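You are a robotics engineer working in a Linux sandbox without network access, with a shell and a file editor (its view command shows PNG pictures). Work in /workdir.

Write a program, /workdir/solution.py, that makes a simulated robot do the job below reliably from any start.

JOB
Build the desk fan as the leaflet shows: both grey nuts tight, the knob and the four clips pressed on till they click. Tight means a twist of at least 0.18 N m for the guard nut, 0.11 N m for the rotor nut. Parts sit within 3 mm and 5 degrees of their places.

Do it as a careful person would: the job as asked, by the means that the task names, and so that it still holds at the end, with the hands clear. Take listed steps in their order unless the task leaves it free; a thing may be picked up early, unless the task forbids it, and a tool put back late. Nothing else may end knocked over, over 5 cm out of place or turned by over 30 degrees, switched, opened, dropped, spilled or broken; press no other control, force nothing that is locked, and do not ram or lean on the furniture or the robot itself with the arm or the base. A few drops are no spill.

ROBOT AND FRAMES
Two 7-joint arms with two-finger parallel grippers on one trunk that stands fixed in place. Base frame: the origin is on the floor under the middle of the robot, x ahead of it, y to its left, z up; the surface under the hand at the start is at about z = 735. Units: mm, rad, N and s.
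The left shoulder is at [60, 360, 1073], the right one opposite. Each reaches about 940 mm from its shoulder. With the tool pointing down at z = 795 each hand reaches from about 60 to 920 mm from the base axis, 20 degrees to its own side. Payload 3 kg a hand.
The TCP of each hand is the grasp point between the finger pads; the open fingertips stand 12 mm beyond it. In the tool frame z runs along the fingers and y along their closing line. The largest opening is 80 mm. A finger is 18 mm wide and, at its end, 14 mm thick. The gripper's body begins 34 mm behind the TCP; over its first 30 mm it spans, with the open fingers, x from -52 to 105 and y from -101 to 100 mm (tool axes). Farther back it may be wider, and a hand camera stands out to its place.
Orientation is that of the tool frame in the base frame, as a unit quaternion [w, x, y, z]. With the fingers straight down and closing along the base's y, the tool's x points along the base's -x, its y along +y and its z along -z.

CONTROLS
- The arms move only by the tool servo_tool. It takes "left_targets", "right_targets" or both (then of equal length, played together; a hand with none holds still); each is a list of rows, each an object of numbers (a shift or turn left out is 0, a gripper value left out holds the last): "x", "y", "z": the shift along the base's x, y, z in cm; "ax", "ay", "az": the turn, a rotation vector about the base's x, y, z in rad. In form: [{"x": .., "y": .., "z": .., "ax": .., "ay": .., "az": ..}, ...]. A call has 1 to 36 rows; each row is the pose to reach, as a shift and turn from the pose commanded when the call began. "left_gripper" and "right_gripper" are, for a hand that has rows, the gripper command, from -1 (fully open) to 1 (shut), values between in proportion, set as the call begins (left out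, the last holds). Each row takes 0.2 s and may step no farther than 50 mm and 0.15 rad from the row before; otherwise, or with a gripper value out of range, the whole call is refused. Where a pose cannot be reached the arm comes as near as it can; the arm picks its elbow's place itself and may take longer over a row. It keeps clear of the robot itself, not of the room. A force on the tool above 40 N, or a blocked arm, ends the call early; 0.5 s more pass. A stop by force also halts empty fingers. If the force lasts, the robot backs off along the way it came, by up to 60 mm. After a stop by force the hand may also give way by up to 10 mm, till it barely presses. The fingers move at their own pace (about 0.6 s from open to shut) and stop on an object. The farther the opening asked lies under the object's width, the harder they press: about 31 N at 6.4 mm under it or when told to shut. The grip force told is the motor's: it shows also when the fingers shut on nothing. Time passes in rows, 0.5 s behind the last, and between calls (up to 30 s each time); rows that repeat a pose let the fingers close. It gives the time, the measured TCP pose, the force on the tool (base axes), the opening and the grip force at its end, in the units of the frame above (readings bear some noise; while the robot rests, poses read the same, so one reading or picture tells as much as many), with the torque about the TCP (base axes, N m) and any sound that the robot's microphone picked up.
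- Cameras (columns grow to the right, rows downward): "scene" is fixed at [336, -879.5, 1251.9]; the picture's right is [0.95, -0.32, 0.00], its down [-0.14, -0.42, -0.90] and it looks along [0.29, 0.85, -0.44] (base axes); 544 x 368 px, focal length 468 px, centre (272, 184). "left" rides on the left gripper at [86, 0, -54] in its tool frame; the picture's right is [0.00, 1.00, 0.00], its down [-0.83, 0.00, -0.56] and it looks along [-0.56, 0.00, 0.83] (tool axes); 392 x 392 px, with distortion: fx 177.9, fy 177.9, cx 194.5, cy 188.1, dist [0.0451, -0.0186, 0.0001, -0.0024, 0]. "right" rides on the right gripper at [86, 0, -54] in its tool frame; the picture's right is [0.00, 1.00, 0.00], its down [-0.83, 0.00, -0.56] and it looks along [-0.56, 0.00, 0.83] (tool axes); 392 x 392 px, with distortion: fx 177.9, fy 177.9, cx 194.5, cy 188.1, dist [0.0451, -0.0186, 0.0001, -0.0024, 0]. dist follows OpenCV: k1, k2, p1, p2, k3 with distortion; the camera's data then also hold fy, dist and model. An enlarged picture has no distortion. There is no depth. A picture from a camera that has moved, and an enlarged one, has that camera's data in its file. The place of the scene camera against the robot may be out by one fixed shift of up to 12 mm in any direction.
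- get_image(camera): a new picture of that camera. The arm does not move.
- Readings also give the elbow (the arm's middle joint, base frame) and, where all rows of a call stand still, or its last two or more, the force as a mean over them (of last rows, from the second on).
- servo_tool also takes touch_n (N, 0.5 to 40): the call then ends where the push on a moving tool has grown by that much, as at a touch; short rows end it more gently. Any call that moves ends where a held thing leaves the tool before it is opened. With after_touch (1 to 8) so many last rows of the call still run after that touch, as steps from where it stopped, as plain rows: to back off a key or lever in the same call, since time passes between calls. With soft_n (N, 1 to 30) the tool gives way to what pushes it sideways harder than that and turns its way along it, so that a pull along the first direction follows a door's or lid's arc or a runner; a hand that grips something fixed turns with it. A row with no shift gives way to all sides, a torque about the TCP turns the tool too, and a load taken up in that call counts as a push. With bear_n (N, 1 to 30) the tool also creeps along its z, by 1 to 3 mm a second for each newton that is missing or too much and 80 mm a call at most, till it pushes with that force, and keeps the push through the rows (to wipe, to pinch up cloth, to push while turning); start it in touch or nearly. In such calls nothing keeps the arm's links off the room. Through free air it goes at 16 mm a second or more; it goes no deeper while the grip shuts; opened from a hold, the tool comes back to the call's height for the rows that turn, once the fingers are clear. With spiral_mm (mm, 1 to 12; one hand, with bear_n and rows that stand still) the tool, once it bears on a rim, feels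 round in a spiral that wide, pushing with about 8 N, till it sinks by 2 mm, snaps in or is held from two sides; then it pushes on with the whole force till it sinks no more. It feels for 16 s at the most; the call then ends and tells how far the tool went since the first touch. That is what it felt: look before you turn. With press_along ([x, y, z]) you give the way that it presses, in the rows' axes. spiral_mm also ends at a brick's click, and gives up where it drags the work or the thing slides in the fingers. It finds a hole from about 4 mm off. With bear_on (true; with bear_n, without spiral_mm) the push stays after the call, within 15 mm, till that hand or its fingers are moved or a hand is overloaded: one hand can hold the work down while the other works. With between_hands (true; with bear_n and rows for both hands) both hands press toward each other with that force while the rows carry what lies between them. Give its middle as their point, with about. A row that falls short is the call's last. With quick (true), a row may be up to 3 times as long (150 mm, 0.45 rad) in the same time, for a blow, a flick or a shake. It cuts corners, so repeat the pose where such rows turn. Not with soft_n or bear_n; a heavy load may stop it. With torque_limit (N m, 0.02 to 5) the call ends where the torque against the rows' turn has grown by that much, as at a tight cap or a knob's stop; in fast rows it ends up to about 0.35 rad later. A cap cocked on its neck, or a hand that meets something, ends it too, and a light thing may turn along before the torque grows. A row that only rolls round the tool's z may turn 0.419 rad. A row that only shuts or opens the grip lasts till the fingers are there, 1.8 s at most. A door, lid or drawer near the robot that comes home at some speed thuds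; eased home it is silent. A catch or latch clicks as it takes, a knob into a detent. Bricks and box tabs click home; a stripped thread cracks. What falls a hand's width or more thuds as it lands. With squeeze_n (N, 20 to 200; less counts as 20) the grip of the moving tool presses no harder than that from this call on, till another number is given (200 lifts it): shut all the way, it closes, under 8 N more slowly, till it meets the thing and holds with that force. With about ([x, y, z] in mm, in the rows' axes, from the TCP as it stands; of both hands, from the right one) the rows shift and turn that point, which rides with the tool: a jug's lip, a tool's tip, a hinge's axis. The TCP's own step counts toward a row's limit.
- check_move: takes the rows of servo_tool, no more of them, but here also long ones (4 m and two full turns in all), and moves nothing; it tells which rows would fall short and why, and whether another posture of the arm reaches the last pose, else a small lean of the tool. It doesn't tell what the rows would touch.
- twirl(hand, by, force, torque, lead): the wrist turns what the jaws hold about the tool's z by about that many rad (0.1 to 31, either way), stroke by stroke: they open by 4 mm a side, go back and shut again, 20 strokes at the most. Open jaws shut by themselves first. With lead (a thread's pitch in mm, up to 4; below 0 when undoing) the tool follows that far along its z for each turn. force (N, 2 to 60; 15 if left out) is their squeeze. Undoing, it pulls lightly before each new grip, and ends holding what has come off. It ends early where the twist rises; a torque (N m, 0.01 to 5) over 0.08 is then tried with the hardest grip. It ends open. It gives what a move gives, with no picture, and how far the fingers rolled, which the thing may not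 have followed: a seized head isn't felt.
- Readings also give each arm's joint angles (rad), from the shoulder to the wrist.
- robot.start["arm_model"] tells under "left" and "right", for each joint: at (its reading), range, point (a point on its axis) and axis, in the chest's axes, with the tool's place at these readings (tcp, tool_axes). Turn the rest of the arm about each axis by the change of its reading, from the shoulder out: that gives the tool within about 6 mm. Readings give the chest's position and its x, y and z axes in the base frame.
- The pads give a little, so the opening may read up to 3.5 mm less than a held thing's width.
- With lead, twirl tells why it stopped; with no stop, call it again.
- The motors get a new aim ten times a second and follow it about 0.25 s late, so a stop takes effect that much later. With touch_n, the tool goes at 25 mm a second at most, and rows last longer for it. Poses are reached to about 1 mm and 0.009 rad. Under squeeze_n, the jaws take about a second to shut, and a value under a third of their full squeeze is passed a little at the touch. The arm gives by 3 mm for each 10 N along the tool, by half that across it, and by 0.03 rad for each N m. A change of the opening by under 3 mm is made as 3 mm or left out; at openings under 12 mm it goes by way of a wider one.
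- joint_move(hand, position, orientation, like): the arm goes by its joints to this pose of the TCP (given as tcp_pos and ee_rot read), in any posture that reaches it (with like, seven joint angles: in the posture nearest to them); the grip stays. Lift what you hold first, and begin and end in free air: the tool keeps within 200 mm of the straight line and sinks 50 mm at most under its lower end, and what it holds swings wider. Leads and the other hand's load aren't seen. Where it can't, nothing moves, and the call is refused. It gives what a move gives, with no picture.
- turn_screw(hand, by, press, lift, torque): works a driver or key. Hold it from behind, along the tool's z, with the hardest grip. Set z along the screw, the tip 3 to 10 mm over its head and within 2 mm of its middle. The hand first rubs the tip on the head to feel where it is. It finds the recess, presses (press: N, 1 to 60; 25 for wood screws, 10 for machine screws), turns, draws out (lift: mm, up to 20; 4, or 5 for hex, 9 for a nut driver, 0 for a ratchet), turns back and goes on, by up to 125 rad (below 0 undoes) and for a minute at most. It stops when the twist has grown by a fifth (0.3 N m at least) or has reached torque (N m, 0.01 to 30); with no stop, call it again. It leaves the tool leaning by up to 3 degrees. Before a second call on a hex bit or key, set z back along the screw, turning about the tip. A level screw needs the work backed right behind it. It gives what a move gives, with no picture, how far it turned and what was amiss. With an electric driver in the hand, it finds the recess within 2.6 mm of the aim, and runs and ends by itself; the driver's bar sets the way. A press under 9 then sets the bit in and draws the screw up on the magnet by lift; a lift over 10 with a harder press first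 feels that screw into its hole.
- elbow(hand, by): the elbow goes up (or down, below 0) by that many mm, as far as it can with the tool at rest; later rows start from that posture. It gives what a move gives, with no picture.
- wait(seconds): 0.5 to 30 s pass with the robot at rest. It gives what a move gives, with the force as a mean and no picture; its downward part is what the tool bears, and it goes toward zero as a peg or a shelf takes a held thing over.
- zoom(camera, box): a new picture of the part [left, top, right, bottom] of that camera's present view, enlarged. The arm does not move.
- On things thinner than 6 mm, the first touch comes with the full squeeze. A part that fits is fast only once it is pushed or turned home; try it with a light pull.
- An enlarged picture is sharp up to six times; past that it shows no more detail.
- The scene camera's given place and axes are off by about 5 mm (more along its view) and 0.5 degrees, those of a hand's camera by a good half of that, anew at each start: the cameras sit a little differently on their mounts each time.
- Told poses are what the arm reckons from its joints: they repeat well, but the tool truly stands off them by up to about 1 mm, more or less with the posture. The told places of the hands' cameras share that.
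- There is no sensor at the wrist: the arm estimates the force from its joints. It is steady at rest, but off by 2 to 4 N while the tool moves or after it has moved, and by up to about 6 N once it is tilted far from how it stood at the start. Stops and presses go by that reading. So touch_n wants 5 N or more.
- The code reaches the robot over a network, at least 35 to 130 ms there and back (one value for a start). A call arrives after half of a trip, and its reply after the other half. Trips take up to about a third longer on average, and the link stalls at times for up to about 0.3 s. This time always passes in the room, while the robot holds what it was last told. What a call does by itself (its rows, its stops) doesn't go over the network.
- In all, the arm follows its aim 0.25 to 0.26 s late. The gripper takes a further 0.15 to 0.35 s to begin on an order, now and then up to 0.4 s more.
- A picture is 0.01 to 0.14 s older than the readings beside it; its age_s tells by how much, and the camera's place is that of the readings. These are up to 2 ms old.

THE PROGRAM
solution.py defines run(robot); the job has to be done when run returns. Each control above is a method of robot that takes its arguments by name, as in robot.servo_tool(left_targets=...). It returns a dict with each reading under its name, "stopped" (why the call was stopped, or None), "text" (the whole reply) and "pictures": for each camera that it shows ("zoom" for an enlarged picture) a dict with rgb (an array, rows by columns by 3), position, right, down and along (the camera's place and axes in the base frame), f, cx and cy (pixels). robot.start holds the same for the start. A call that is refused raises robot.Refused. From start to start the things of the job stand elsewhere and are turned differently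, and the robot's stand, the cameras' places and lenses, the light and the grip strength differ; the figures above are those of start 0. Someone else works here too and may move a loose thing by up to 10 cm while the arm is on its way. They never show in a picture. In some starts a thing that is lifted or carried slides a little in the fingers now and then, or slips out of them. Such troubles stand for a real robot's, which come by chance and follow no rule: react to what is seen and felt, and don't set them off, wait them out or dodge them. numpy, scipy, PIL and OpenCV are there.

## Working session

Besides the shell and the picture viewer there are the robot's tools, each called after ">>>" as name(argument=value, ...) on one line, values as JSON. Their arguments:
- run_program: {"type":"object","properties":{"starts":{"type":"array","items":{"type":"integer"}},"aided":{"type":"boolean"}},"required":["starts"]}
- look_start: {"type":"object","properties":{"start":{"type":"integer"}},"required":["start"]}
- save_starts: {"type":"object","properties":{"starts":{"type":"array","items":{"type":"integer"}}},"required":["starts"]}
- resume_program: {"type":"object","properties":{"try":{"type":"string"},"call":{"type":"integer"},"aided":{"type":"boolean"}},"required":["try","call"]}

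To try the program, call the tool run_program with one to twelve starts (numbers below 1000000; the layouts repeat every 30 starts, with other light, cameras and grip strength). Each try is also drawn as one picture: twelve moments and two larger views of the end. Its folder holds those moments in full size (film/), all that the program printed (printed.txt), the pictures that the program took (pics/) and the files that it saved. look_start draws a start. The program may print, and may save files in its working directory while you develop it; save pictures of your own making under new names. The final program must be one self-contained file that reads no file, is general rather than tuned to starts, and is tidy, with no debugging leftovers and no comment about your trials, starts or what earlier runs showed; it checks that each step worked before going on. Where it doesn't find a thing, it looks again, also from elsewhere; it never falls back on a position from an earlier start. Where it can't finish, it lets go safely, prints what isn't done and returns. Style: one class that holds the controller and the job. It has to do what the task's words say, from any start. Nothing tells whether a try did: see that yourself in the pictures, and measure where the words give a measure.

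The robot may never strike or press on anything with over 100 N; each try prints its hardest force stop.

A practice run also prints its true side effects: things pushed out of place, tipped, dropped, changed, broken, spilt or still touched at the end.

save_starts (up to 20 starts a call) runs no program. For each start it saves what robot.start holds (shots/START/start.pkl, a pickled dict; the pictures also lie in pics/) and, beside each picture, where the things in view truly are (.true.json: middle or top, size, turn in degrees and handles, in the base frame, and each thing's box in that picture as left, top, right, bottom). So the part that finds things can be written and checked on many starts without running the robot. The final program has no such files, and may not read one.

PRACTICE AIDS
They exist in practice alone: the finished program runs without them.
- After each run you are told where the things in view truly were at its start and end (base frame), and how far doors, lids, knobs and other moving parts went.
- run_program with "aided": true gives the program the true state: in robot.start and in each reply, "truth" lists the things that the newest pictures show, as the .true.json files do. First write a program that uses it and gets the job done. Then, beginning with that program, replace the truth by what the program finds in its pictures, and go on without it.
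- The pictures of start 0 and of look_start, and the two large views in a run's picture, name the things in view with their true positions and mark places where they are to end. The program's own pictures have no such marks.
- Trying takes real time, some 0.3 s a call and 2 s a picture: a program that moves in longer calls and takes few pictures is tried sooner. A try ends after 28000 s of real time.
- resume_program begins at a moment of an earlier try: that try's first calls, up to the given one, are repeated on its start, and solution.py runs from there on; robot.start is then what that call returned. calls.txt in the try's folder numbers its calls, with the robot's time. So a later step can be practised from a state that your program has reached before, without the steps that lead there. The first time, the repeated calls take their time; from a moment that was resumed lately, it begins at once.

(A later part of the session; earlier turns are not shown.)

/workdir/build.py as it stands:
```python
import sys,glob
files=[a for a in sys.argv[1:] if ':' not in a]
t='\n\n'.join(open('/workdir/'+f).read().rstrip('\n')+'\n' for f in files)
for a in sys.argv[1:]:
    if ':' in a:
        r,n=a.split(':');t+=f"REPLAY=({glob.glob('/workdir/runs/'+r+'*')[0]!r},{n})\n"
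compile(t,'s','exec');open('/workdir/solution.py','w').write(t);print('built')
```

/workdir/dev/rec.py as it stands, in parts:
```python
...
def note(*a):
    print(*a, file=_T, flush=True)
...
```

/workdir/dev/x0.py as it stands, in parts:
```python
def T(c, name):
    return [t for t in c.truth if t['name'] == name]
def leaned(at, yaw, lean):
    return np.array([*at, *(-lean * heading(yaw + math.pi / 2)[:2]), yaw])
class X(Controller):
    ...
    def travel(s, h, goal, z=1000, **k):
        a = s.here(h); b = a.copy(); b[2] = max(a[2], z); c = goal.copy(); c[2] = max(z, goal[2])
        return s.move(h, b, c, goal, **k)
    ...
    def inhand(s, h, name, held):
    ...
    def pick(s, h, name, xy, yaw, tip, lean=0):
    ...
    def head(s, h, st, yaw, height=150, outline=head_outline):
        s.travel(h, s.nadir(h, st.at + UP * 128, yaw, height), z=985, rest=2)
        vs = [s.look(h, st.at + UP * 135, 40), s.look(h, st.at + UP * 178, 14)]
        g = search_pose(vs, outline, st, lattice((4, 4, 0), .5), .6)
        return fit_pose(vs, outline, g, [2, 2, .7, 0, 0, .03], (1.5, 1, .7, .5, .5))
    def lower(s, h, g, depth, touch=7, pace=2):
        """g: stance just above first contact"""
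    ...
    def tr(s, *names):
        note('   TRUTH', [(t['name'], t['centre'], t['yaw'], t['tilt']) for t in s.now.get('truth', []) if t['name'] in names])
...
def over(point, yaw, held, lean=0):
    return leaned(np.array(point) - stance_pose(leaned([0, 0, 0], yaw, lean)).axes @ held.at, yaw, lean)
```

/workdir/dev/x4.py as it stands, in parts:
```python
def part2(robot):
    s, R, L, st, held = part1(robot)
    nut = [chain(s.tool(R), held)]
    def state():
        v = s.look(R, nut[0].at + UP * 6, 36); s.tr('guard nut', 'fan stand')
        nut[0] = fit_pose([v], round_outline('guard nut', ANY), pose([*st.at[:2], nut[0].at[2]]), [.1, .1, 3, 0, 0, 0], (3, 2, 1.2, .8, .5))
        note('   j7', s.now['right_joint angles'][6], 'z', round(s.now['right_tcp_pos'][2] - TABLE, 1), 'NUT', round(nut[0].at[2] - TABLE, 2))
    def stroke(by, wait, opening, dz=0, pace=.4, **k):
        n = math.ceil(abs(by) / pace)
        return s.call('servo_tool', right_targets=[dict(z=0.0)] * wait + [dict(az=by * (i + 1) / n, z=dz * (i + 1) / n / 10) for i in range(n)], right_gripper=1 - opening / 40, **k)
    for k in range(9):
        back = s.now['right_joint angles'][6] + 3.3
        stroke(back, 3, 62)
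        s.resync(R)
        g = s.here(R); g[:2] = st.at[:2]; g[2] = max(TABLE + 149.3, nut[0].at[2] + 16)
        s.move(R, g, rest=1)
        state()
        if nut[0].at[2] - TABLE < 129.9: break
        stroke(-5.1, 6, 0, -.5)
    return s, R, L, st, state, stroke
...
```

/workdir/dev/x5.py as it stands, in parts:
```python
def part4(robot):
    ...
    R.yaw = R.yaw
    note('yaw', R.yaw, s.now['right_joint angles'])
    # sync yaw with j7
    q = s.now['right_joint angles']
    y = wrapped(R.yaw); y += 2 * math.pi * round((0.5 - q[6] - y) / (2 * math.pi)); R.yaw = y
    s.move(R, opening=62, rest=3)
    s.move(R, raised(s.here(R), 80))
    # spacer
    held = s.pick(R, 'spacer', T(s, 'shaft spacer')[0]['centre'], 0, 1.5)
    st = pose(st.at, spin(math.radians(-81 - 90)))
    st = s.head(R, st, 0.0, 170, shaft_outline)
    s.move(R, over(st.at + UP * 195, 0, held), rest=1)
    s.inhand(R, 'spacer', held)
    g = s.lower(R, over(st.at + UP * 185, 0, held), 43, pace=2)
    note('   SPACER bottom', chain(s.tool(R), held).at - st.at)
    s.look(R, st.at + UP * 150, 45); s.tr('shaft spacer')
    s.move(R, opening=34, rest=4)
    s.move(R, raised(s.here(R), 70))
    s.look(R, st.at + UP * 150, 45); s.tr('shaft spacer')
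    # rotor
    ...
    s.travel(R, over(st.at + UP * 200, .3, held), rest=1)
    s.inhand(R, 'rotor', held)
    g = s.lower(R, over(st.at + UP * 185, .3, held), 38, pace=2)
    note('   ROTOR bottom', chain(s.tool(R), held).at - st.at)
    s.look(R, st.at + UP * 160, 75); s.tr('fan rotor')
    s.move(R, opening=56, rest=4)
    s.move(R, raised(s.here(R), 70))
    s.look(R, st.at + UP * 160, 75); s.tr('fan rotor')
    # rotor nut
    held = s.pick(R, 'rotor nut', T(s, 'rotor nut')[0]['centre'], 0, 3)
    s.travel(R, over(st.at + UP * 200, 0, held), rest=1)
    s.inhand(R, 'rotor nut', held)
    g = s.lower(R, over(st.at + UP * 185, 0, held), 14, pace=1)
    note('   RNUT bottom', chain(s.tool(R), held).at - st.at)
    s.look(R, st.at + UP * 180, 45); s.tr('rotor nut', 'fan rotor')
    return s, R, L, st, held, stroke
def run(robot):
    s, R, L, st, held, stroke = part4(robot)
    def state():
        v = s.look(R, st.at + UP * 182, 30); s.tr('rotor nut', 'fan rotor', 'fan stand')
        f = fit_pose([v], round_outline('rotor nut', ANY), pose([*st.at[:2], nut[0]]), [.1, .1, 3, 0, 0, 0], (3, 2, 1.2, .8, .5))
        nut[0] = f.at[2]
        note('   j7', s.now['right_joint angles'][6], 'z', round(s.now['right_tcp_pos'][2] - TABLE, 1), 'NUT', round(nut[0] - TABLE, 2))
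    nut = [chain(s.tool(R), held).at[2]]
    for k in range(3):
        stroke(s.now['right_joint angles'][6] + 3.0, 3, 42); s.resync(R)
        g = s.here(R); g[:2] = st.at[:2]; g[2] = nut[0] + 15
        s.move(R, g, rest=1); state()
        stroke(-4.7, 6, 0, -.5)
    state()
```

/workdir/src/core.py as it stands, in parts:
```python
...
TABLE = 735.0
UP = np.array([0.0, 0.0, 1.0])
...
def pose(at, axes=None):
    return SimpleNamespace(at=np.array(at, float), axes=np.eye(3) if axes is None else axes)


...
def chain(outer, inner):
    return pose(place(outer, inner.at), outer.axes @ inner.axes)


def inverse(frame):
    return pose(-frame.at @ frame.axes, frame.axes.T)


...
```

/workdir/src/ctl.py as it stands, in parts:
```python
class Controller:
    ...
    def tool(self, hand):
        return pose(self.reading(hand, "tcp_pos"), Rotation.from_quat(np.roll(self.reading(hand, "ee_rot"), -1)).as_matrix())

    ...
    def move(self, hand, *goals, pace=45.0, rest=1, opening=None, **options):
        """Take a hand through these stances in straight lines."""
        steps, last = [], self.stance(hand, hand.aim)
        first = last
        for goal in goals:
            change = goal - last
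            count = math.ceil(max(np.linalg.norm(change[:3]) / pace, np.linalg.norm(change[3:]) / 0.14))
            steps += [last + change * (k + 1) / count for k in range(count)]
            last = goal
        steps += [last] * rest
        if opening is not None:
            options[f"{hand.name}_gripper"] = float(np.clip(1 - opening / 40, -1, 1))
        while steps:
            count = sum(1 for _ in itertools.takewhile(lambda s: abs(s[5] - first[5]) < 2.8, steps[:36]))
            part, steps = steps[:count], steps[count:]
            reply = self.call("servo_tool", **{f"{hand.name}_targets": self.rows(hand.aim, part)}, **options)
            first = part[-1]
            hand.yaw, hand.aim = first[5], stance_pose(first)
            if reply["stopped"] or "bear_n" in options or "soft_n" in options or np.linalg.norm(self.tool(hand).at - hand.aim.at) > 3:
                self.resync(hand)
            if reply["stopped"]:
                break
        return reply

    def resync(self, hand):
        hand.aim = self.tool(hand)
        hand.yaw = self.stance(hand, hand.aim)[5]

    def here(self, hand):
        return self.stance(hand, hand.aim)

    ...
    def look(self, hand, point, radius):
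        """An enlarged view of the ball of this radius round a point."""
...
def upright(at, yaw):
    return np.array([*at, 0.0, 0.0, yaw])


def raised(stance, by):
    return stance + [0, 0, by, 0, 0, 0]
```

```bash
cd /workdir && sed -n '/replay ends/,$p' runs/022*/trace.txt | cut -c1-260 | head -60; cat runs/022*/calls.txt | tail -20 | cut -c1-200
```

```text
---- replay ends with the next call ----
c158 zoom right look<state<part4
   TRUTH [('fan stand', [538.0, -102.0, 826.0], -81.0, 0), ('guard nut', [562.0, -98.0, 870.0], 180.0, 0)]
  fit031 state at [562.7  -97.33 863.28] moved [-0.02 -0.02 -0.31] turn(deg) [ 0. -0.  0.] support 0.48
   j7 -1.686 z 147.7 NUT 128.28
yaw -3.925635593412699 [-0.01, 0.374, 0.49, 2.154, -0.279, 0.675, -1.686]
c159 t=239.2 servo_tool r n=3 {'right_gripper': -0.55} move<part4<run | [562.3, -98.6, 882.7] F [-2.4, 0.9, 0.5] M [-0.04, -0.25, 0.12] w 61.8 0.0  | 
c160 t=240.4 servo_tool r n=3  move<part4<run | [562.6, -98.8, 963.3] F [-2.3, 2.0, 0.4] M [-0.26, -0.17, 0.16] w 61.8 0.1  | 
c161 t=245.7 servo_tool r n=24 {'right_gripper': -0.050000000000000044} move<travel<spot | [760.3, -83.2, 810.3] F [-2.5, 1.1, 2.0] M [-0.18, -0.26, 0.04] w 41.6 0.0  | 
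c162 zoom right look<spot<pick
c163 t=247.0 servo_tool r n=3  move<spot<pick | [699.4, -83.1, 789.3] F [-0.1, 1.9, -0.9] M [-0.14, -0.54, -0.04] w 41.6 0.1  | 
c164 zoom right look<spot<pick
  fit032 spot at [698.67 -82.57 734.36] moved [ 0.67  0.43 -0.64] turn(deg) [0. 0. 0.] support 0.76
c165 t=248.6 servo_tool r n=5  move<pick<part4 | [699.2, -82.3, 747.9] F [-2.1, 1.0, 2.7] M [-0.11, -0.4, -0.01] w 41.6 0.0  | 
c166 t=250.6 servo_tool r n=5 {'right_gripper': 1.0} move<pick<part4 | [699.2, -82.3, 747.9] F [-2.2, 0.9, 2.8] M [-0.1, -0.41, 0.01] w 17.0 30.7  | 
c167 zoom right look<inhand<pick
  fit033 inhand at [699.17 -82.35 734.11] moved [ 0.54 -0.01  0.  ] turn(deg) [ 0.18 -0.44  0.  ] support 0.89
  in hand [-0.01 -0.01 13.54] was [ 0.53  0.   13.54] axis [  0.44   0.05 -57.29]
c168 t=251.9 servo_tool r n=3  move<pick<part4 | [699.1, -82.9, 786.2] F [-2.2, 2.4, -1.9] M [-0.3, -0.77, -0.12] w 17.0 30.9  | 
c169 zoom right look<inhand<pick
  fit034 inhand at [698.82 -82.68 772.38] moved [ 0.42 -0.04  0.  ] turn(deg) [ 0.59 -2.07 -0.  ] support 0.81
  in hand [ 0.11 -0.04 13.54] was [ 0.53  0.   13.54] axis [  2.07  -0.35 -57.26]
c170 t=254.5 servo_tool r n=10  move<travel<head | [649.2, -97.0, 978.7] F [-1.2, 0.7, 1.2] M [-0.04, -0.35, 0.16] w 17.0 30.8  | 
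c171 zoom right look<head<part4
c172 zoom right look<head<part4
  fit035 head at [558.52 -96.86 734.63] moved [-0.2  -0.04 -0.01] turn(deg) [ 0. -0. -0.] support 0.47
c173 t=256.0 servo_tool r n=4  move<part4<run | [559.5, -96.8, 943.2] F [-0.4, 0.4, 0.7] M [0.04, -0.18, -0.02] w 17.0 30.6  | 
c174 zoom right look<inhand<part4
  fit036 inhand at [559.21 -96.95 929.11] moved [ 0.18 -0.2  -0.  ] turn(deg) [-0.45  1.01 -0.  ] support 0.88
  in hand [ 0.35 -0.2  13.54] was [ 0.53  0.   13.54] axis [ -1.01   0.67 -57.28]
Traceback (most recent call last):
  File "solution.py", line 819, in run
    _run(rec)
    ~~~~^^^^^
  File "solution.py", line 725, in run
    s, R, L, st, held, stroke = part4(robot)
                                ~~~~~^^^^^^^
  File "solution.py", line 700, in part4
    g = s.lower(R, over(st.at + UP * 185, 0, held), 43, pace=2)
  File "solution.py", line 544, in lower
    s.move(h, raised(g, 10), rest=0)
    ~~~~~~^^^^^^^^^^^^^^^^^^^^^^^^^^
  File "solution.py", line 417, in move
    return reply
           ^^^^^
UnboundLocalError: cannot access local variable 'reply' where it is not associated with a value

cpu 1.3 calls 174 t 256.0
155 222.6 s twirl
156 222.7 s zoom
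157 236.3 s twirl
158 236.4 s zoom
159 239.2 s servo_tool
160 240.4 s servo_tool
161 245.7 s servo_tool
162 245.8 s zoom
163 247.0 s servo_tool
164 247.1 s zoom
165 248.6 s servo_tool
166 250.6 s servo_tool
167 250.7 s zoom
168 251.9 s servo_tool
169 251.9 s zoom
170 254.5 s servo_tool
171 254.6 s zoom
172 254.6 s zoom
173 256.0 s servo_tool
174 256.1 s zoom
```

View /workdir/runs/022_start0/film.png

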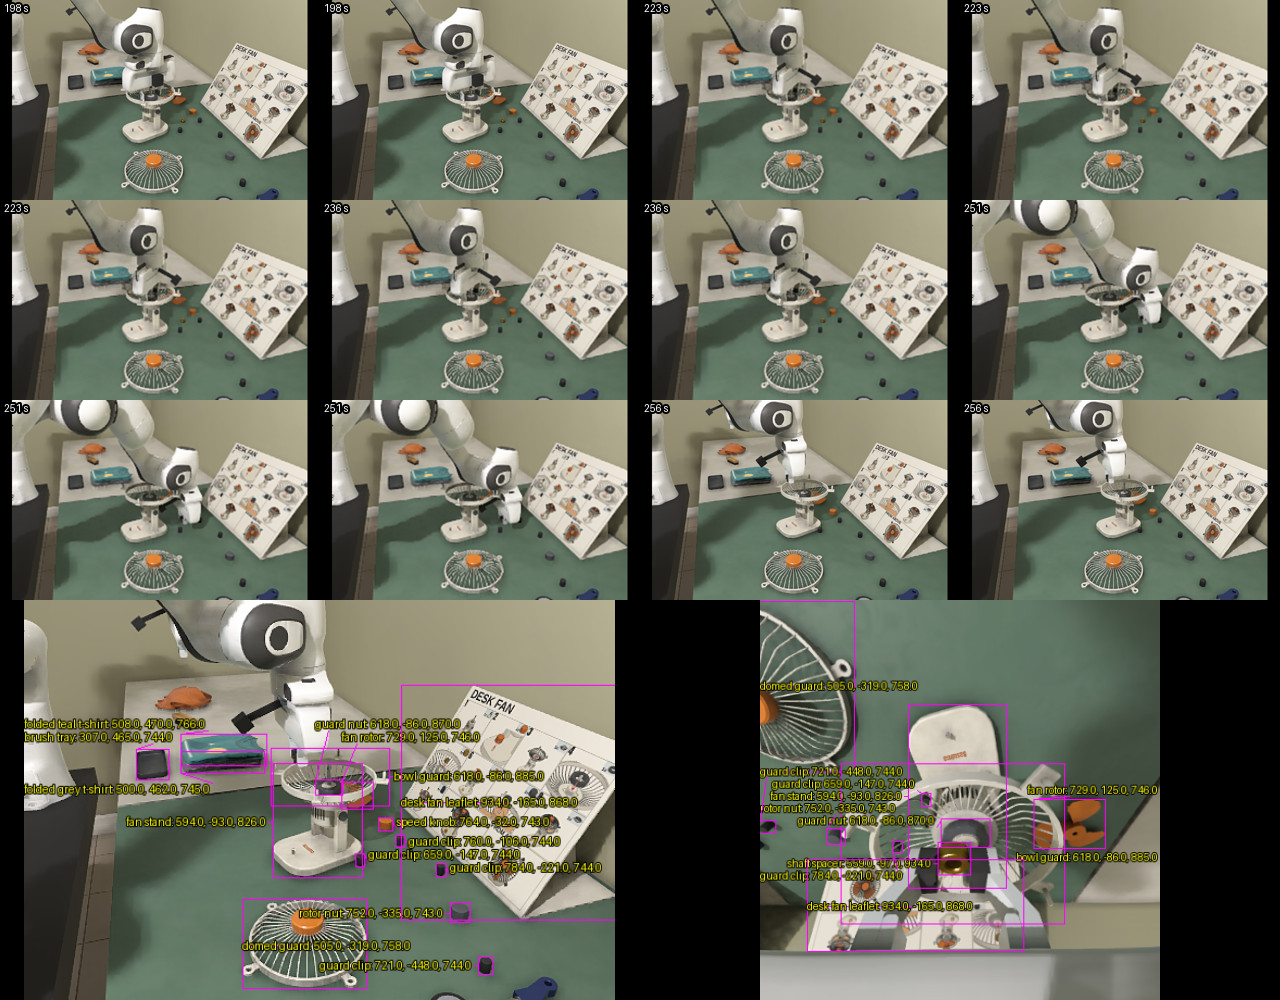

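```bash
cd /workdir
python - <<'EOF'
import re
t=open('/workdir/src/ctl.py').read()
t=t.replace("        steps += [last] * rest\n","        steps += [last] * max(rest, not steps)\n")
open('/workdir/src/ctl.py','w').write(t)
t=open('/workdir/dev/x5.py').read()
t=t.replace("""    held = s.pick(R, 'spacer', T(s, 'shaft spacer')[0]['centre'], 0, 1.5)
""","""    y = 3.2
    f = pose([698.67, -82.57, TABLE])
    g = leaned(f.at + UP * 15.5, y, .2)
    s.travel(R, raised(g, 40) + [8, 0, 0, 0, 0, 0], z=980, opening=40)
    s.move(R, g, pace=10, rest=2, touch_n=8)
    held = chain(inverse(s.tool(R)), f); held.at[1] = 0
    s.move(R, opening=0, rest=5)
    s.inhand(R, 'spacer', held)
    s.move(R, raised(g, 40) + [8, 0, 0, 0, 0, 0], raised(g, 230) + [20, 0, 0, 0, 0, 0])
    s.move(R, leaned([680, -83, 985], 0, .2))
""")
t=t.replace("over(st.at + UP * 195, 0, held)","over(st.at + UP * 195, 0, held, .2)").replace("over(st.at + UP * 185, 0, held), 43","over(st.at + UP * 185, 0, held, .2), 43")
open('/workdir/dev/x5.py','w').write(t)
EOF
python build.py src/core.py src/models.py src/ctl.py dev/x0.py dev/x3.py dev/x4.py dev/x5.py dev/rec.py 021:158
```

```text
built
```

>>> resume_program(try="021_start0", call=158, aided=true)

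```text
start 0: the program ran to its end; ended at 341 s after 67 calls; force stops 0; side effects: fan spinner is still touched; picture: runs/023_start0/film.png
truly, at the start (base frame, mm): fan stand middle [539.0, -105.0, 826.0], turned -73.0 degrees; bowl guard middle [483.0, 82.0, 760.0], turned 89.0 degrees; shaft spacer middle [699.0, -83.0, 739.0], turned -29.0 degrees; fan rotor middle [729.0, 125.0, 746.0], turned -78.0 degrees; domed guard middle [505.0, -319.0, 758.0], turned 63.0 degrees; speed knob middle [764.0, -32.0, 743.0], turned 39.0 degrees; guard nut middle [688.0, -374.0, 741.0], turned 177.0 degrees; rotor nut middle [752.0, -335.0, 743.0], turned 126.0 degrees; guard clip middle [784.0, -221.0, 744.0], turned -161.0 degrees; guard clip middle [760.0, -106.0, 744.0], turned -167.0 degrees; guard clip middle [659.0, -147.0, 744.0], turned 16.0 degrees; guard clip middle [721.0, -448.0, 744.0], turned -110.0 degrees; suitcase wheel middle [550.0, -499.0, 741.0], turned -90.0 degrees; suitcase wheel middle [636.0, -499.0, 741.0], turned -90.0 degrees; suitcase wheel middle [550.0, -585.0, 741.0], turned -90.0 degrees; suitcase wheel middle [636.0, -585.0, 741.0], turned -90.0 degrees
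truly, at the end (base frame, mm): fan stand middle [538.0, -103.0, 826.0], turned -82.0 degrees; bowl guard middle [562.0, -99.0, 886.0], turned 98.0 degrees; shaft spacer middle [563.0, -99.0, 881.0], turned 147.0 degrees; fan rotor middle [729.0, 125.0, 746.0], turned -78.0 degrees; domed guard middle [505.0, -319.0, 758.0], turned 63.0 degrees; speed knob middle [764.0, -32.0, 743.0], turned 39.0 degrees; guard nut middle [563.0, -99.0, 870.0], turned 179.0 degrees; rotor nut middle [563.0, -99.0, 921.0], turned 34.0 degrees; guard clip middle [784.0, -221.0, 744.0], turned -161.0 degrees; guard clip middle [760.0, -106.0, 744.0], turned -167.0 degrees; guard clip middle [659.0, -147.0, 744.0], turned 16.0 degrees; guard clip middle [721.0, -448.0, 744.0], turned -110.0 degrees; folded teal t-shirt middle [508.0, 470.0, 766.0], turned -89.0 degrees; folded grey t-shirt middle [500.0, 462.0, 745.0], turned -91.0 degrees; brush tray middle [307.0, 465.0, 744.0], turned -90.0 degrees; desk fan leaflet middle [934.0, -165.0, 868.0], turned -90.0 degrees
```

```bash
cd /workdir && sed -n '/replay ends/,$p' runs/023*/trace.txt | grep -v " zoom " | sed 's/servo_tool//; s/right_gripper/g/; s/<part4<run//; s/turn(deg)//' | cut -c1-230
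```

```text
---- replay ends with the next call ----
   TRUTH [('fan stand', [538.0, -102.0, 826.0], -81.0, 0), ('guard nut', [562.0, -98.0, 870.0], 180.0, 0)]
  fit031 state at [562.7  -97.33 863.28] moved [-0.02 -0.02 -0.31]  [ 0. -0.  0.] support 0.48
   j7 -1.686 z 147.7 NUT 128.28
yaw -3.925635593412699 [-0.01, 0.374, 0.49, 2.154, -0.279, 0.675, -1.686]
c159 t=239.3  r n=3 {'g': -0.55} move | [562.3, -98.4, 882.6] F [-2.3, 1.0, 0.5] M [-0.04, -0.23, 0.14] w 61.8 0.0  | 
c160 t=240.4  r n=3  move | [562.3, -98.7, 962.7] F [-2.5, 1.6, 0.8] M [-0.24, -0.28, 0.06] w 61.8 0.1  | 
c161 t=243.8  r n=14 {'g': 0.0} move<travel<part4 | [707.4, -82.6, 790.4] F [-3.5, 1.8, -1.0] M [-0.31, -0.56, 0.1] w 39.7 0.0  | 
c162 t=246.4  r n=7 {'touch_n': 8} move | [699.2, -83.2, 750.2] F [-2.8, 0.7, 0.7] M [-0.07, -0.37, 0.02] w 39.7 0.0  | 
c163 t=248.4  r n=5 {'g': 1.0} move | [699.2, -83.2, 750.2] F [-3.0, 0.7, 1.0] M [-0.05, -0.38, 0.0] w 17.0 30.6  | 
  fit032 inhand at [698.38 -82.95 734.49] moved [ 0.02 -0.01 -0.  ]  [ 0.16 -0.34 -0.  ] support 0.91
  in hand [ 2.5   0.01 15.  ] was [ 2.48  0.   15.  ] axis [-11.52   0.25 -56.12]
c165 t=250.6  r n=7  move | [718.7, -82.2, 980.6] F [-4.0, 1.5, 0.4] M [-0.2, -0.39, 0.13] w 16.6 30.4  | 
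c166 t=255.2  r n=20  move | [686.9, -83.1, 984.0] F [-0.9, 0.3, 1.9] M [-0.04, -0.42, 0.08] w 16.6 31.0  | 
c167 t=256.7  r n=5  move | [680.9, -83.5, 984.8] F [-1.1, 0.9, 1.6] M [-0.05, -0.06, 0.0] w 16.6 30.8  | 
c168 t=258.3  r n=5  move<travel<head | [649.4, -97.9, 978.6] F [-2.0, 0.3, 1.0] M [0.02, -0.19, 0.17] w 16.6 31.4  | 
  fit033 head at [562.17 -98.49 734.34] moved [-0.05 -0.17 -0.3 ]  [ 0.   -0.    0.01] support 0.95
c171 t=259.8  r n=4  move | [561.6, -98.1, 945.0] F [-4.0, 0.9, 1.6] M [0.07, -0.52, -0.09] w 16.6 30.8  | 
  fit034 inhand at [562.28 -98.34 929.32] moved [-0.23 -0.05 -0.  ]  [-0.25  0.77 -0.  ] support 0.87
  in hand [ 2.71 -0.05 14.96] was [ 2.48  0.   15.  ] axis [-11.93   0.36 -56.04]
c173 t=260.7  r n=1  move<lower<part4 | [561.5, -98.1, 944.8] F [-4.2, 1.3, 1.4] M [0.03, -0.57, -0.09] w 16.6 31.1  | 
c174 t=262.2  r n=5  move<lower<part4 | [561.8, -99.0, 934.6] F [-2.7, 1.5, 2.8] M [-0.17, -0.31, 0.13] w 16.6 30.7  | 
   lag [ 0.18 -0.51  0.  ]
c175 t=267.6  r n=24 {'touch_n': 7} move<lower<part4 | [562.0, -98.2, 891.7] F [-2.0, 2.1, 2.3] M [-0.21, -0.23, 0.05] w 16.6 31.0  | 
   SPACER bottom [  0.35   0.35 142.16]
   TRUTH [('shaft spacer', [562.0, -98.0, 881.0], 148.0, 0)]
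c177 t=269.5  r n=4 {'g': 0.15000000000000002} move | [562.0, -98.2, 891.8] F [-2.0, 2.2, 2.6] M [-0.23, -0.21, 0.05] w 33.9 0.1  | 
c178 t=270.6  r n=3  move | [561.9, -98.5, 961.7] F [-3.9, 1.6, 0.2] M [-0.14, -0.6, -0.09] w 33.9 0.1  | 
   TRUTH [('shaft spacer', [563.0, -98.0, 880.0], 148.0, 0)]
c180 t=273.4  r n=14 {'g': -0.6000000000000001} move<travel<spot | [726.9, 98.0, 969.0] F [-3.4, 1.0, 2.3] M [-0.03, -0.42, 0.0] w 63.7 0.1  | right hand out of reach, approached as far as the arm can: row 8 (row 8: the arm is str
c182 t=274.5  r n=6  move<spot<pick | [725.9, 105.5, 921.6] F [-2.9, 0.9, 1.1] M [0.01, -0.34, 0.19] w 63.7 0.1  | right hand out of reach, approached as far as the arm can: row 2 (row 2: the arm is stretched; short by 24.0 mm and
  fit035 spot at [730.88 128.44 734.52] moved [ 0.28  0.14 -0.48]  [0. 0. 0.] support 0.81
c184 t=275.5  r n=11  move<pick<part4 | [724.8, 107.6, 902.2] F [-3.6, -0.6, 2.1] M [-0.08, -0.67, 0.09] w 63.7 0.1  | right hand out of reach, approached as far as the arm can: row 2 (row 2: the arm is stretched; short by 20.0 mm
c185 t=277.7  r n=5 {'g': 1.0} move<pick<part4 | [724.9, 107.5, 902.0] F [-3.9, 0.3, 1.9] M [-0.18, -0.67, 0.15] w 0.0 22.9  | 
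  fit036 inhand at [739.38 113.38 734.51] moved [-0.01  0.27  0.  ]  [-0.29  0.39 -0.  ] support 0.12
  in hand [ -9.83   0.24 167.9 ] was [ -9.7   0.  167.9] axis [ -2.42  -0.67 -57.24]
c187 t=279.4  r n=3  move<pick<part4 | [723.1, 106.1, 942.3] F [-2.5, 0.9, 0.4] M [-0.18, -0.24, -0.05] w 0.0 23.3  | 
  fit037 inhand at [736.63 111.28 774.49] moved [-1.   -0.52 -0.  ]  [ 0.33 -1.91  0.  ] support 0.10
  in hand [ -8.57   0.03 167.86] was [ -9.7   0.  167.9] axis [ -0.12  -0.09 -57.3 ]
c189 t=280.3  r n=10  move<travel<part4 | [723.1, 106.0, 942.1] F [-2.5, 0.9, 0.5] M [-0.17, -0.26, -0.05] w 0.0 23.0  | right hand out of reach, approached as far as the arm can: row 1 (row 1: the arm is stretched; short by 29.0 
  fit038 inhand at [736.61 111.23 774.27] moved [-0.99 -0.44 -0.  ]  [ 0.56 -1.47  0.  ] support 0.12
  in hand [ -8.62   0.1  167.86] was [ -9.7   0.  167.9] axis [ -0.39  -0.5  -57.29]
c191 t=283.5  r n=7  move<lower<part4 | [553.4, -100.6, 1096.9] F [-2.5, 1.0, 1.8] M [-0.03, -0.51, 0.04] w 0.0 23.7  | 
c192 t=285.9  r n=5  move<lower<part4 | [553.2, -101.6, 1087.3] F [-0.6, 0.5, 1.6] M [0.07, -0.33, 0.19] w 0.0 23.5  | 
   lag [ 0.3  -0.24  0.  ]
c193 t=290.6  r n=21 {'touch_n': 7} move<lower<part4 | [552.9, -101.1, 1048.8] F [-2.4, 0.9, 2.4] M [-0.13, -0.21, 0.05] w 0.0 23.4  | 
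   ROTOR bottom [  1.     0.4  146.62]
   TRUTH [('fan rotor', [729.0, 125.0, 746.0], -78.0, 0)]
c195 t=292.7  r n=4 {'g': -0.3999999999999999} move | [552.9, -101.1, 1048.8] F [-2.3, 0.9, 2.4] M [-0.12, -0.23, 0.02] w 56.0 0.1  | 
c196 t=293.8  r n=3  move | [552.6, -101.6, 1119.6] F [-3.0, 2.0, -1.9] M [-0.21, -0.48, 0.06] w 56.0 0.1  | 
   TRUTH [('fan rotor', [729.0, 125.0, 746.0], -78.0, 0)]
c198 t=297.3  r n=14 {'g': -0.30000000000000004} move<travel<spot | [813.0, -335.5, 810.4] F [-3.2, 2.0, 0.6] M [-0.15, -0.35, -0.01] w 51.8 0.1  | 
c200 t=298.5  r n=3  move<spot<pick | [752.0, -335.3, 789.9] F [-2.0, 1.9, 0.6] M [-0.2, -0.5, 0.2] w 51.8 0.1  | 
  fit039 spot at [ 751.71 -335.06  733.32] moved [ 0.71 -0.06 -1.68]  [-0. -0. -0.] support 0.68
c202 t=300.2  r n=5  move<pick<part4 | [752.1, -335.0, 747.8] F [-3.2, 2.3, 1.0] M [-0.3, -0.56, 0.06] w 51.8 0.0  | 
c203 t=302.1  r n=5 {'g': 1.0} move<pick<part4 | [752.2, -334.9, 748.0] F [-3.1, 2.3, 1.1] M [-0.28, -0.56, 0.08] w 27.2 31.4  | 
  fit040 inhand at [ 752.98 -335.3   732.94] moved [1.38 0.06 0.  ]  [-0.04  0.02 -0.  ] support 0.93
  in hand [-0.94  0.06 14.48] was [ 0.44  0.   14.48] axis [ -0.25  -0.31 -57.29]
c205 t=303.4  r n=3  move<pick<part4 | [752.5, -335.4, 788.6] F [-2.6, 1.4, 0.7] M [-0.21, -0.23, 0.05] w 27.2 30.8  | 
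  fit041 inhand at [ 752.77 -335.52  773.75] moved [0.66 0.15 0.  ]  [0.01 0.42 0.  ] support 0.85
  in hand [-0.21  0.15 14.48] was [ 0.44  0.   14.48] axis [ -0.65  -0.35 -57.29]
c207 t=307.0  r n=15  move<travel<part4 | [562.7, -98.5, 948.4] F [-4.3, 1.7, 2.1] M [-0.41, -0.57, -0.01] w 27.2 31.2  | 
  fit042 inhand at [563.36 -98.44 933.74] moved [0.95 0.1  0.  ]  [ 0.01 -0.05 -0.  ] support 0.94
  in hand [-0.51  0.1  14.48] was [ 0.44  0.   14.48] axis [ -0.18  -0.36 -57.29]
c209 t=307.9  r n=1  move<lower<part4 | [563.0, -98.4, 943.7] F [-4.5, 1.2, 1.9] M [-0.34, -0.59, 0.0] w 27.2 30.9  | 
c210 t=309.5  r n=5  move<lower<part4 | [563.2, -98.6, 933.6] F [-3.1, 0.2, 2.4] M [-0.04, -0.57, 0.1] w 27.2 30.6  | 
   lag [ 0.59 -0.11  0.  ]
c211 t=312.4  r n=16 {'touch_n': 7} move<lower<part4 | [562.9, -98.3, 927.5] F [-1.0, -0.3, 1.7] M [-0.06, -0.24, -0.05] w 27.2 31.0 | STOP stopped in row 12 (right hand): touch | 
   RNUT bottom [  0.35   0.1  178.68]
   TRUTH [('fan rotor', [729.0, 125.0, 746.0], -78.0, 0), ('rotor nut', [562.0, -98.0, 923.0], 126.0, 0)]
c213 t=316.2  r n=12 {'g': -0.050000000000000044} stroke<run<run | [562.7, -98.6, 927.6] F [-4.0, 0.7, 1.7] M [0.04, -0.57, 0.02] w 42.2 0.1  | 
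c214 t=317.2  r n=2  move<run<run | [561.7, -98.2, 928.0] F [-3.8, 1.0, 1.9] M [0.02, -0.48, 0.03] w 42.2 0.1  | 
   TRUTH [('fan stand', [538.0, -102.0, 826.0], -81.0, 0), ('fan rotor', [729.0, 125.0, 746.0], -78.0, 0), ('rotor nut', [562.0, -98.0, 923.0], 126.0, 0)]
  fit043 state at [562.17 -98.5  914.3 ] moved [ 0.   -0.01  1.28]  [-0.  0. -0.] support 0.62
   j7 -2.901 z 193.0 NUT 179.3
c216 t=321.9  r n=18 {'g': 1.0} stroke<run<run | [563.2, -99.1, 927.3] F [-1.1, -0.5, -0.7] M [-0.06, -0.26, 0.06] w 26.6 31.3  | 
c217 t=325.8  r n=15 {'g': -0.050000000000000044} stroke<run<run | [562.5, -98.3, 927.6] F [-1.6, 2.3, 1.4] M [-0.37, -0.19, 0.29] w 41.6 0.1  | 
c218 t=326.8  r n=2  move<run<run | [561.9, -98.4, 929.0] F [-2.1, 2.2, 0.8] M [-0.36, -0.2, 0.31] w 41.6 0.0  | 
   TRUTH [('fan stand', [538.0, -102.0, 826.0], -81.0, 0), ('fan rotor', [729.0, 125.0, 746.0], -78.0, 0), ('rotor nut', [563.0, -98.0, 922.0], -145.0, 0)]
  fit044 state at [562.18 -98.55 912.19] moved [ 0.02 -0.06 -2.11]  [ 0.  0. -0.] support 0.81
   j7 -2.878 z 194.0 NUT 177.19
c220 t=331.4  r n=18 {'g': 1.0} stroke<run<run | [562.9, -99.3, 928.2] F [-1.1, 2.1, 1.2] M [-0.42, -0.52, 0.02] w 26.6 31.5  | 
c221 t=335.4  r n=15 {'g': -0.050000000000000044} stroke<run<run | [561.8, -98.4, 928.6] F [-3.3, 2.5, 0.7] M [-0.12, -0.57, 0.14] w 41.6 0.0  | 
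c222 t=336.4  r n=2  move<run<run | [561.7, -98.2, 927.4] F [-2.7, 2.1, 1.8] M [-0.23, -0.48, 0.24] w 41.6 0.1  | 
   TRUTH [('fan stand', [538.0, -102.0, 826.0], -81.0, 0), ('fan rotor', [729.0, 125.0, 746.0], -78.0, 0), ('rotor nut', [563.0, -98.0, 921.0], -56.0, 0)]
  fit045 state at [562.15 -98.45 911.33] moved [-0.02  0.04 -0.86]  [-0. -0. -0.] support 0.81
   j7 -2.875 z 192.4 NUT 176.33
c224 t=341.0  r n=18 {'g': 1.0} stroke<run<run | [563.1, -100.0, 927.0] F [1.8, -0.6, 0.7] M [-0.22, -0.32, 0.09] w 26.6 31.6  | 
   TRUTH [('fan stand', [539.0, -103.0, 826.0], -82.0, 0), ('fan rotor', [729.0, 125.0, 746.0], -78.0, 0), ('rotor nut', [563.0, -99.0, 921.0], 34.0, 0)]
  fit046 state at [562.17 -98.5  911.49] moved [-0.   -0.01  0.16]  [ 0.  0. -0.] support 0.73
   j7 1.693 z 192.0 NUT 176.49
cpu 1.7 calls 225 t 341.0
```

```bash
cd /workdir && python - <<'EOF'
t=open('/workdir/dev/x5.py').read()
a=t.index("    # rotor\n"); b=t.index("    # rotor nut")
t=t[:a]+"""    s.travel(R, upright([420, -430, 1040], 0))
    held = s.pick(L, 'rotor', (730.6, 128.3), -0.3, 15)
    st = s.head(L, st, -.3, 170, shaft_outline)
    s.travel(L, over(st.at + UP * 200, -.3, held), z=960, rest=1)
    s.inhand(L, 'rotor', held)
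    g = s.lower(L, over(st.at + UP * 185, -.3, held), 38, pace=2)
    note('   ROTOR bottom', chain(s.tool(L), held).at - st.at)
    s.look(L, st.at + UP * 160, 75); s.tr('fan rotor')
    s.move(L, opening=56, rest=4)
    s.move(L, raised(s.here(L), 70))
    s.look(L, st.at + UP * 160, 75); s.tr('fan rotor')
    s.travel(L, upright([420, 430, 1040], 0))
"""+t[b:]
t=t.replace("    s.travel(R, over(st.at + UP * 200, 0, held), rest=1)\n    s.inhand(R, 'rotor nut'","    st = s.head(R, st, 0, 170, shaft_outline)\n    s.travel(R, over(st.at + UP * 200, 0, held), z=960, rest=1)\n    s.inhand(R, 'rotor nut'")
t=t.replace("""    for k in range(3):
        stroke(s.now['right_joint angles'][6] + 3.0, 3, 42); s.resync(R)
        g = s.here(R); g[:2] = st.at[:2]; g[2] = nut[0] + 15
        s.move(R, g, rest=1); state()
        stroke(-4.7, 6, 0, -.5)
    state()""","""    for k in range(9):
        stroke(s.now['right_joint angles'][6] + 3.0, 3, 42); s.resync(R)
        g = s.here(R); g[:2] = st.at[:2]; g[2] = nut[0] + 15
        s.move(R, g, rest=1); state()
        if nut[0] < TABLE + 172.5: break
        stroke(-4.7, 6, 0, -.9)
    state()""")
open('/workdir/dev/x5.py','w').write(t)
EOF
python build.py src/core.py src/models.py src/ctl.py dev/x0.py dev/x3.py dev/x4.py dev/x5.py dev/rec.py 023:179; ls runs/004_start0 runs/005* | head -20; ls v
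```

```text
built
runs/004_start0:
calls.txt
film
film.png
log.pkl
pics
printed.txt
solution.py

runs/005_start0:
calls.txt
film
film.png
log.pkl
pics
printed.txt
solution.py
a.png
b.png
c.png
sv.png
```

>>> resume_program(try="023_start0", call=179, aided=true)

```text
start 0: the program ran to its end; ended at 387 s after 69 calls; force stops 0; side effects: none; picture: runs/024_start0/film.png
truly, at the start (base frame, mm): fan stand middle [539.0, -105.0, 826.0], turned -73.0 degrees; bowl guard middle [483.0, 82.0, 760.0], turned 89.0 degrees; shaft spacer middle [699.0, -83.0, 739.0], turned -29.0 degrees; fan rotor middle [729.0, 125.0, 746.0], turned -78.0 degrees; domed guard middle [505.0, -319.0, 758.0], turned 63.0 degrees; speed knob middle [764.0, -32.0, 743.0], turned 39.0 degrees; guard nut middle [688.0, -374.0, 741.0], turned 177.0 degrees; rotor nut middle [752.0, -335.0, 743.0], turned 126.0 degrees; guard clip middle [784.0, -221.0, 744.0], turned -161.0 degrees; guard clip middle [760.0, -106.0, 744.0], turned -167.0 degrees; guard clip middle [659.0, -147.0, 744.0], turned 16.0 degrees; guard clip middle [721.0, -448.0, 744.0], turned -110.0 degrees; suitcase wheel middle [550.0, -499.0, 741.0], turned -90.0 degrees; suitcase wheel middle [636.0, -499.0, 741.0], turned -90.0 degrees; suitcase wheel middle [550.0, -585.0, 741.0], turned -90.0 degrees; suitcase wheel middle [636.0, -585.0, 741.0], turned -90.0 degrees
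truly, at the end (base frame, mm): fan stand middle [539.0, -103.0, 826.0], turned -83.0 degrees; bowl guard middle [563.0, -100.0, 885.0], turned 97.0 degrees; shaft spacer middle [703.0, -85.0, 744.0], turned -101.0 degrees; fan rotor middle [561.0, -103.0, 887.0], turned -80.0 degrees; domed guard middle [505.0, -319.0, 758.0], turned 63.0 degrees; speed knob middle [764.0, -32.0, 743.0], turned 39.0 degrees; guard nut middle [564.0, -100.0, 870.0], turned 177.0 degrees; rotor nut middle [564.0, -100.0, 918.0], turned -54.0 degrees; guard clip middle [784.0, -221.0, 744.0], turned -161.0 degrees; guard clip middle [760.0, -106.0, 744.0], turned -167.0 degrees; guard clip middle [659.0, -147.0, 744.0], turned 16.0 degrees; guard clip middle [721.0, -448.0, 744.0], turned -110.0 degrees; folded teal t-shirt middle [508.0, 470.0, 766.0], turned -89.0 degrees; folded grey t-shirt middle [500.0, 462.0, 745.0], turned -91.0 degrees; brush tray middle [307.0, 465.0, 744.0], turned -90.0 degrees; desk fan leaflet middle [934.0, -165.0, 868.0], turned -90.0 degrees
```

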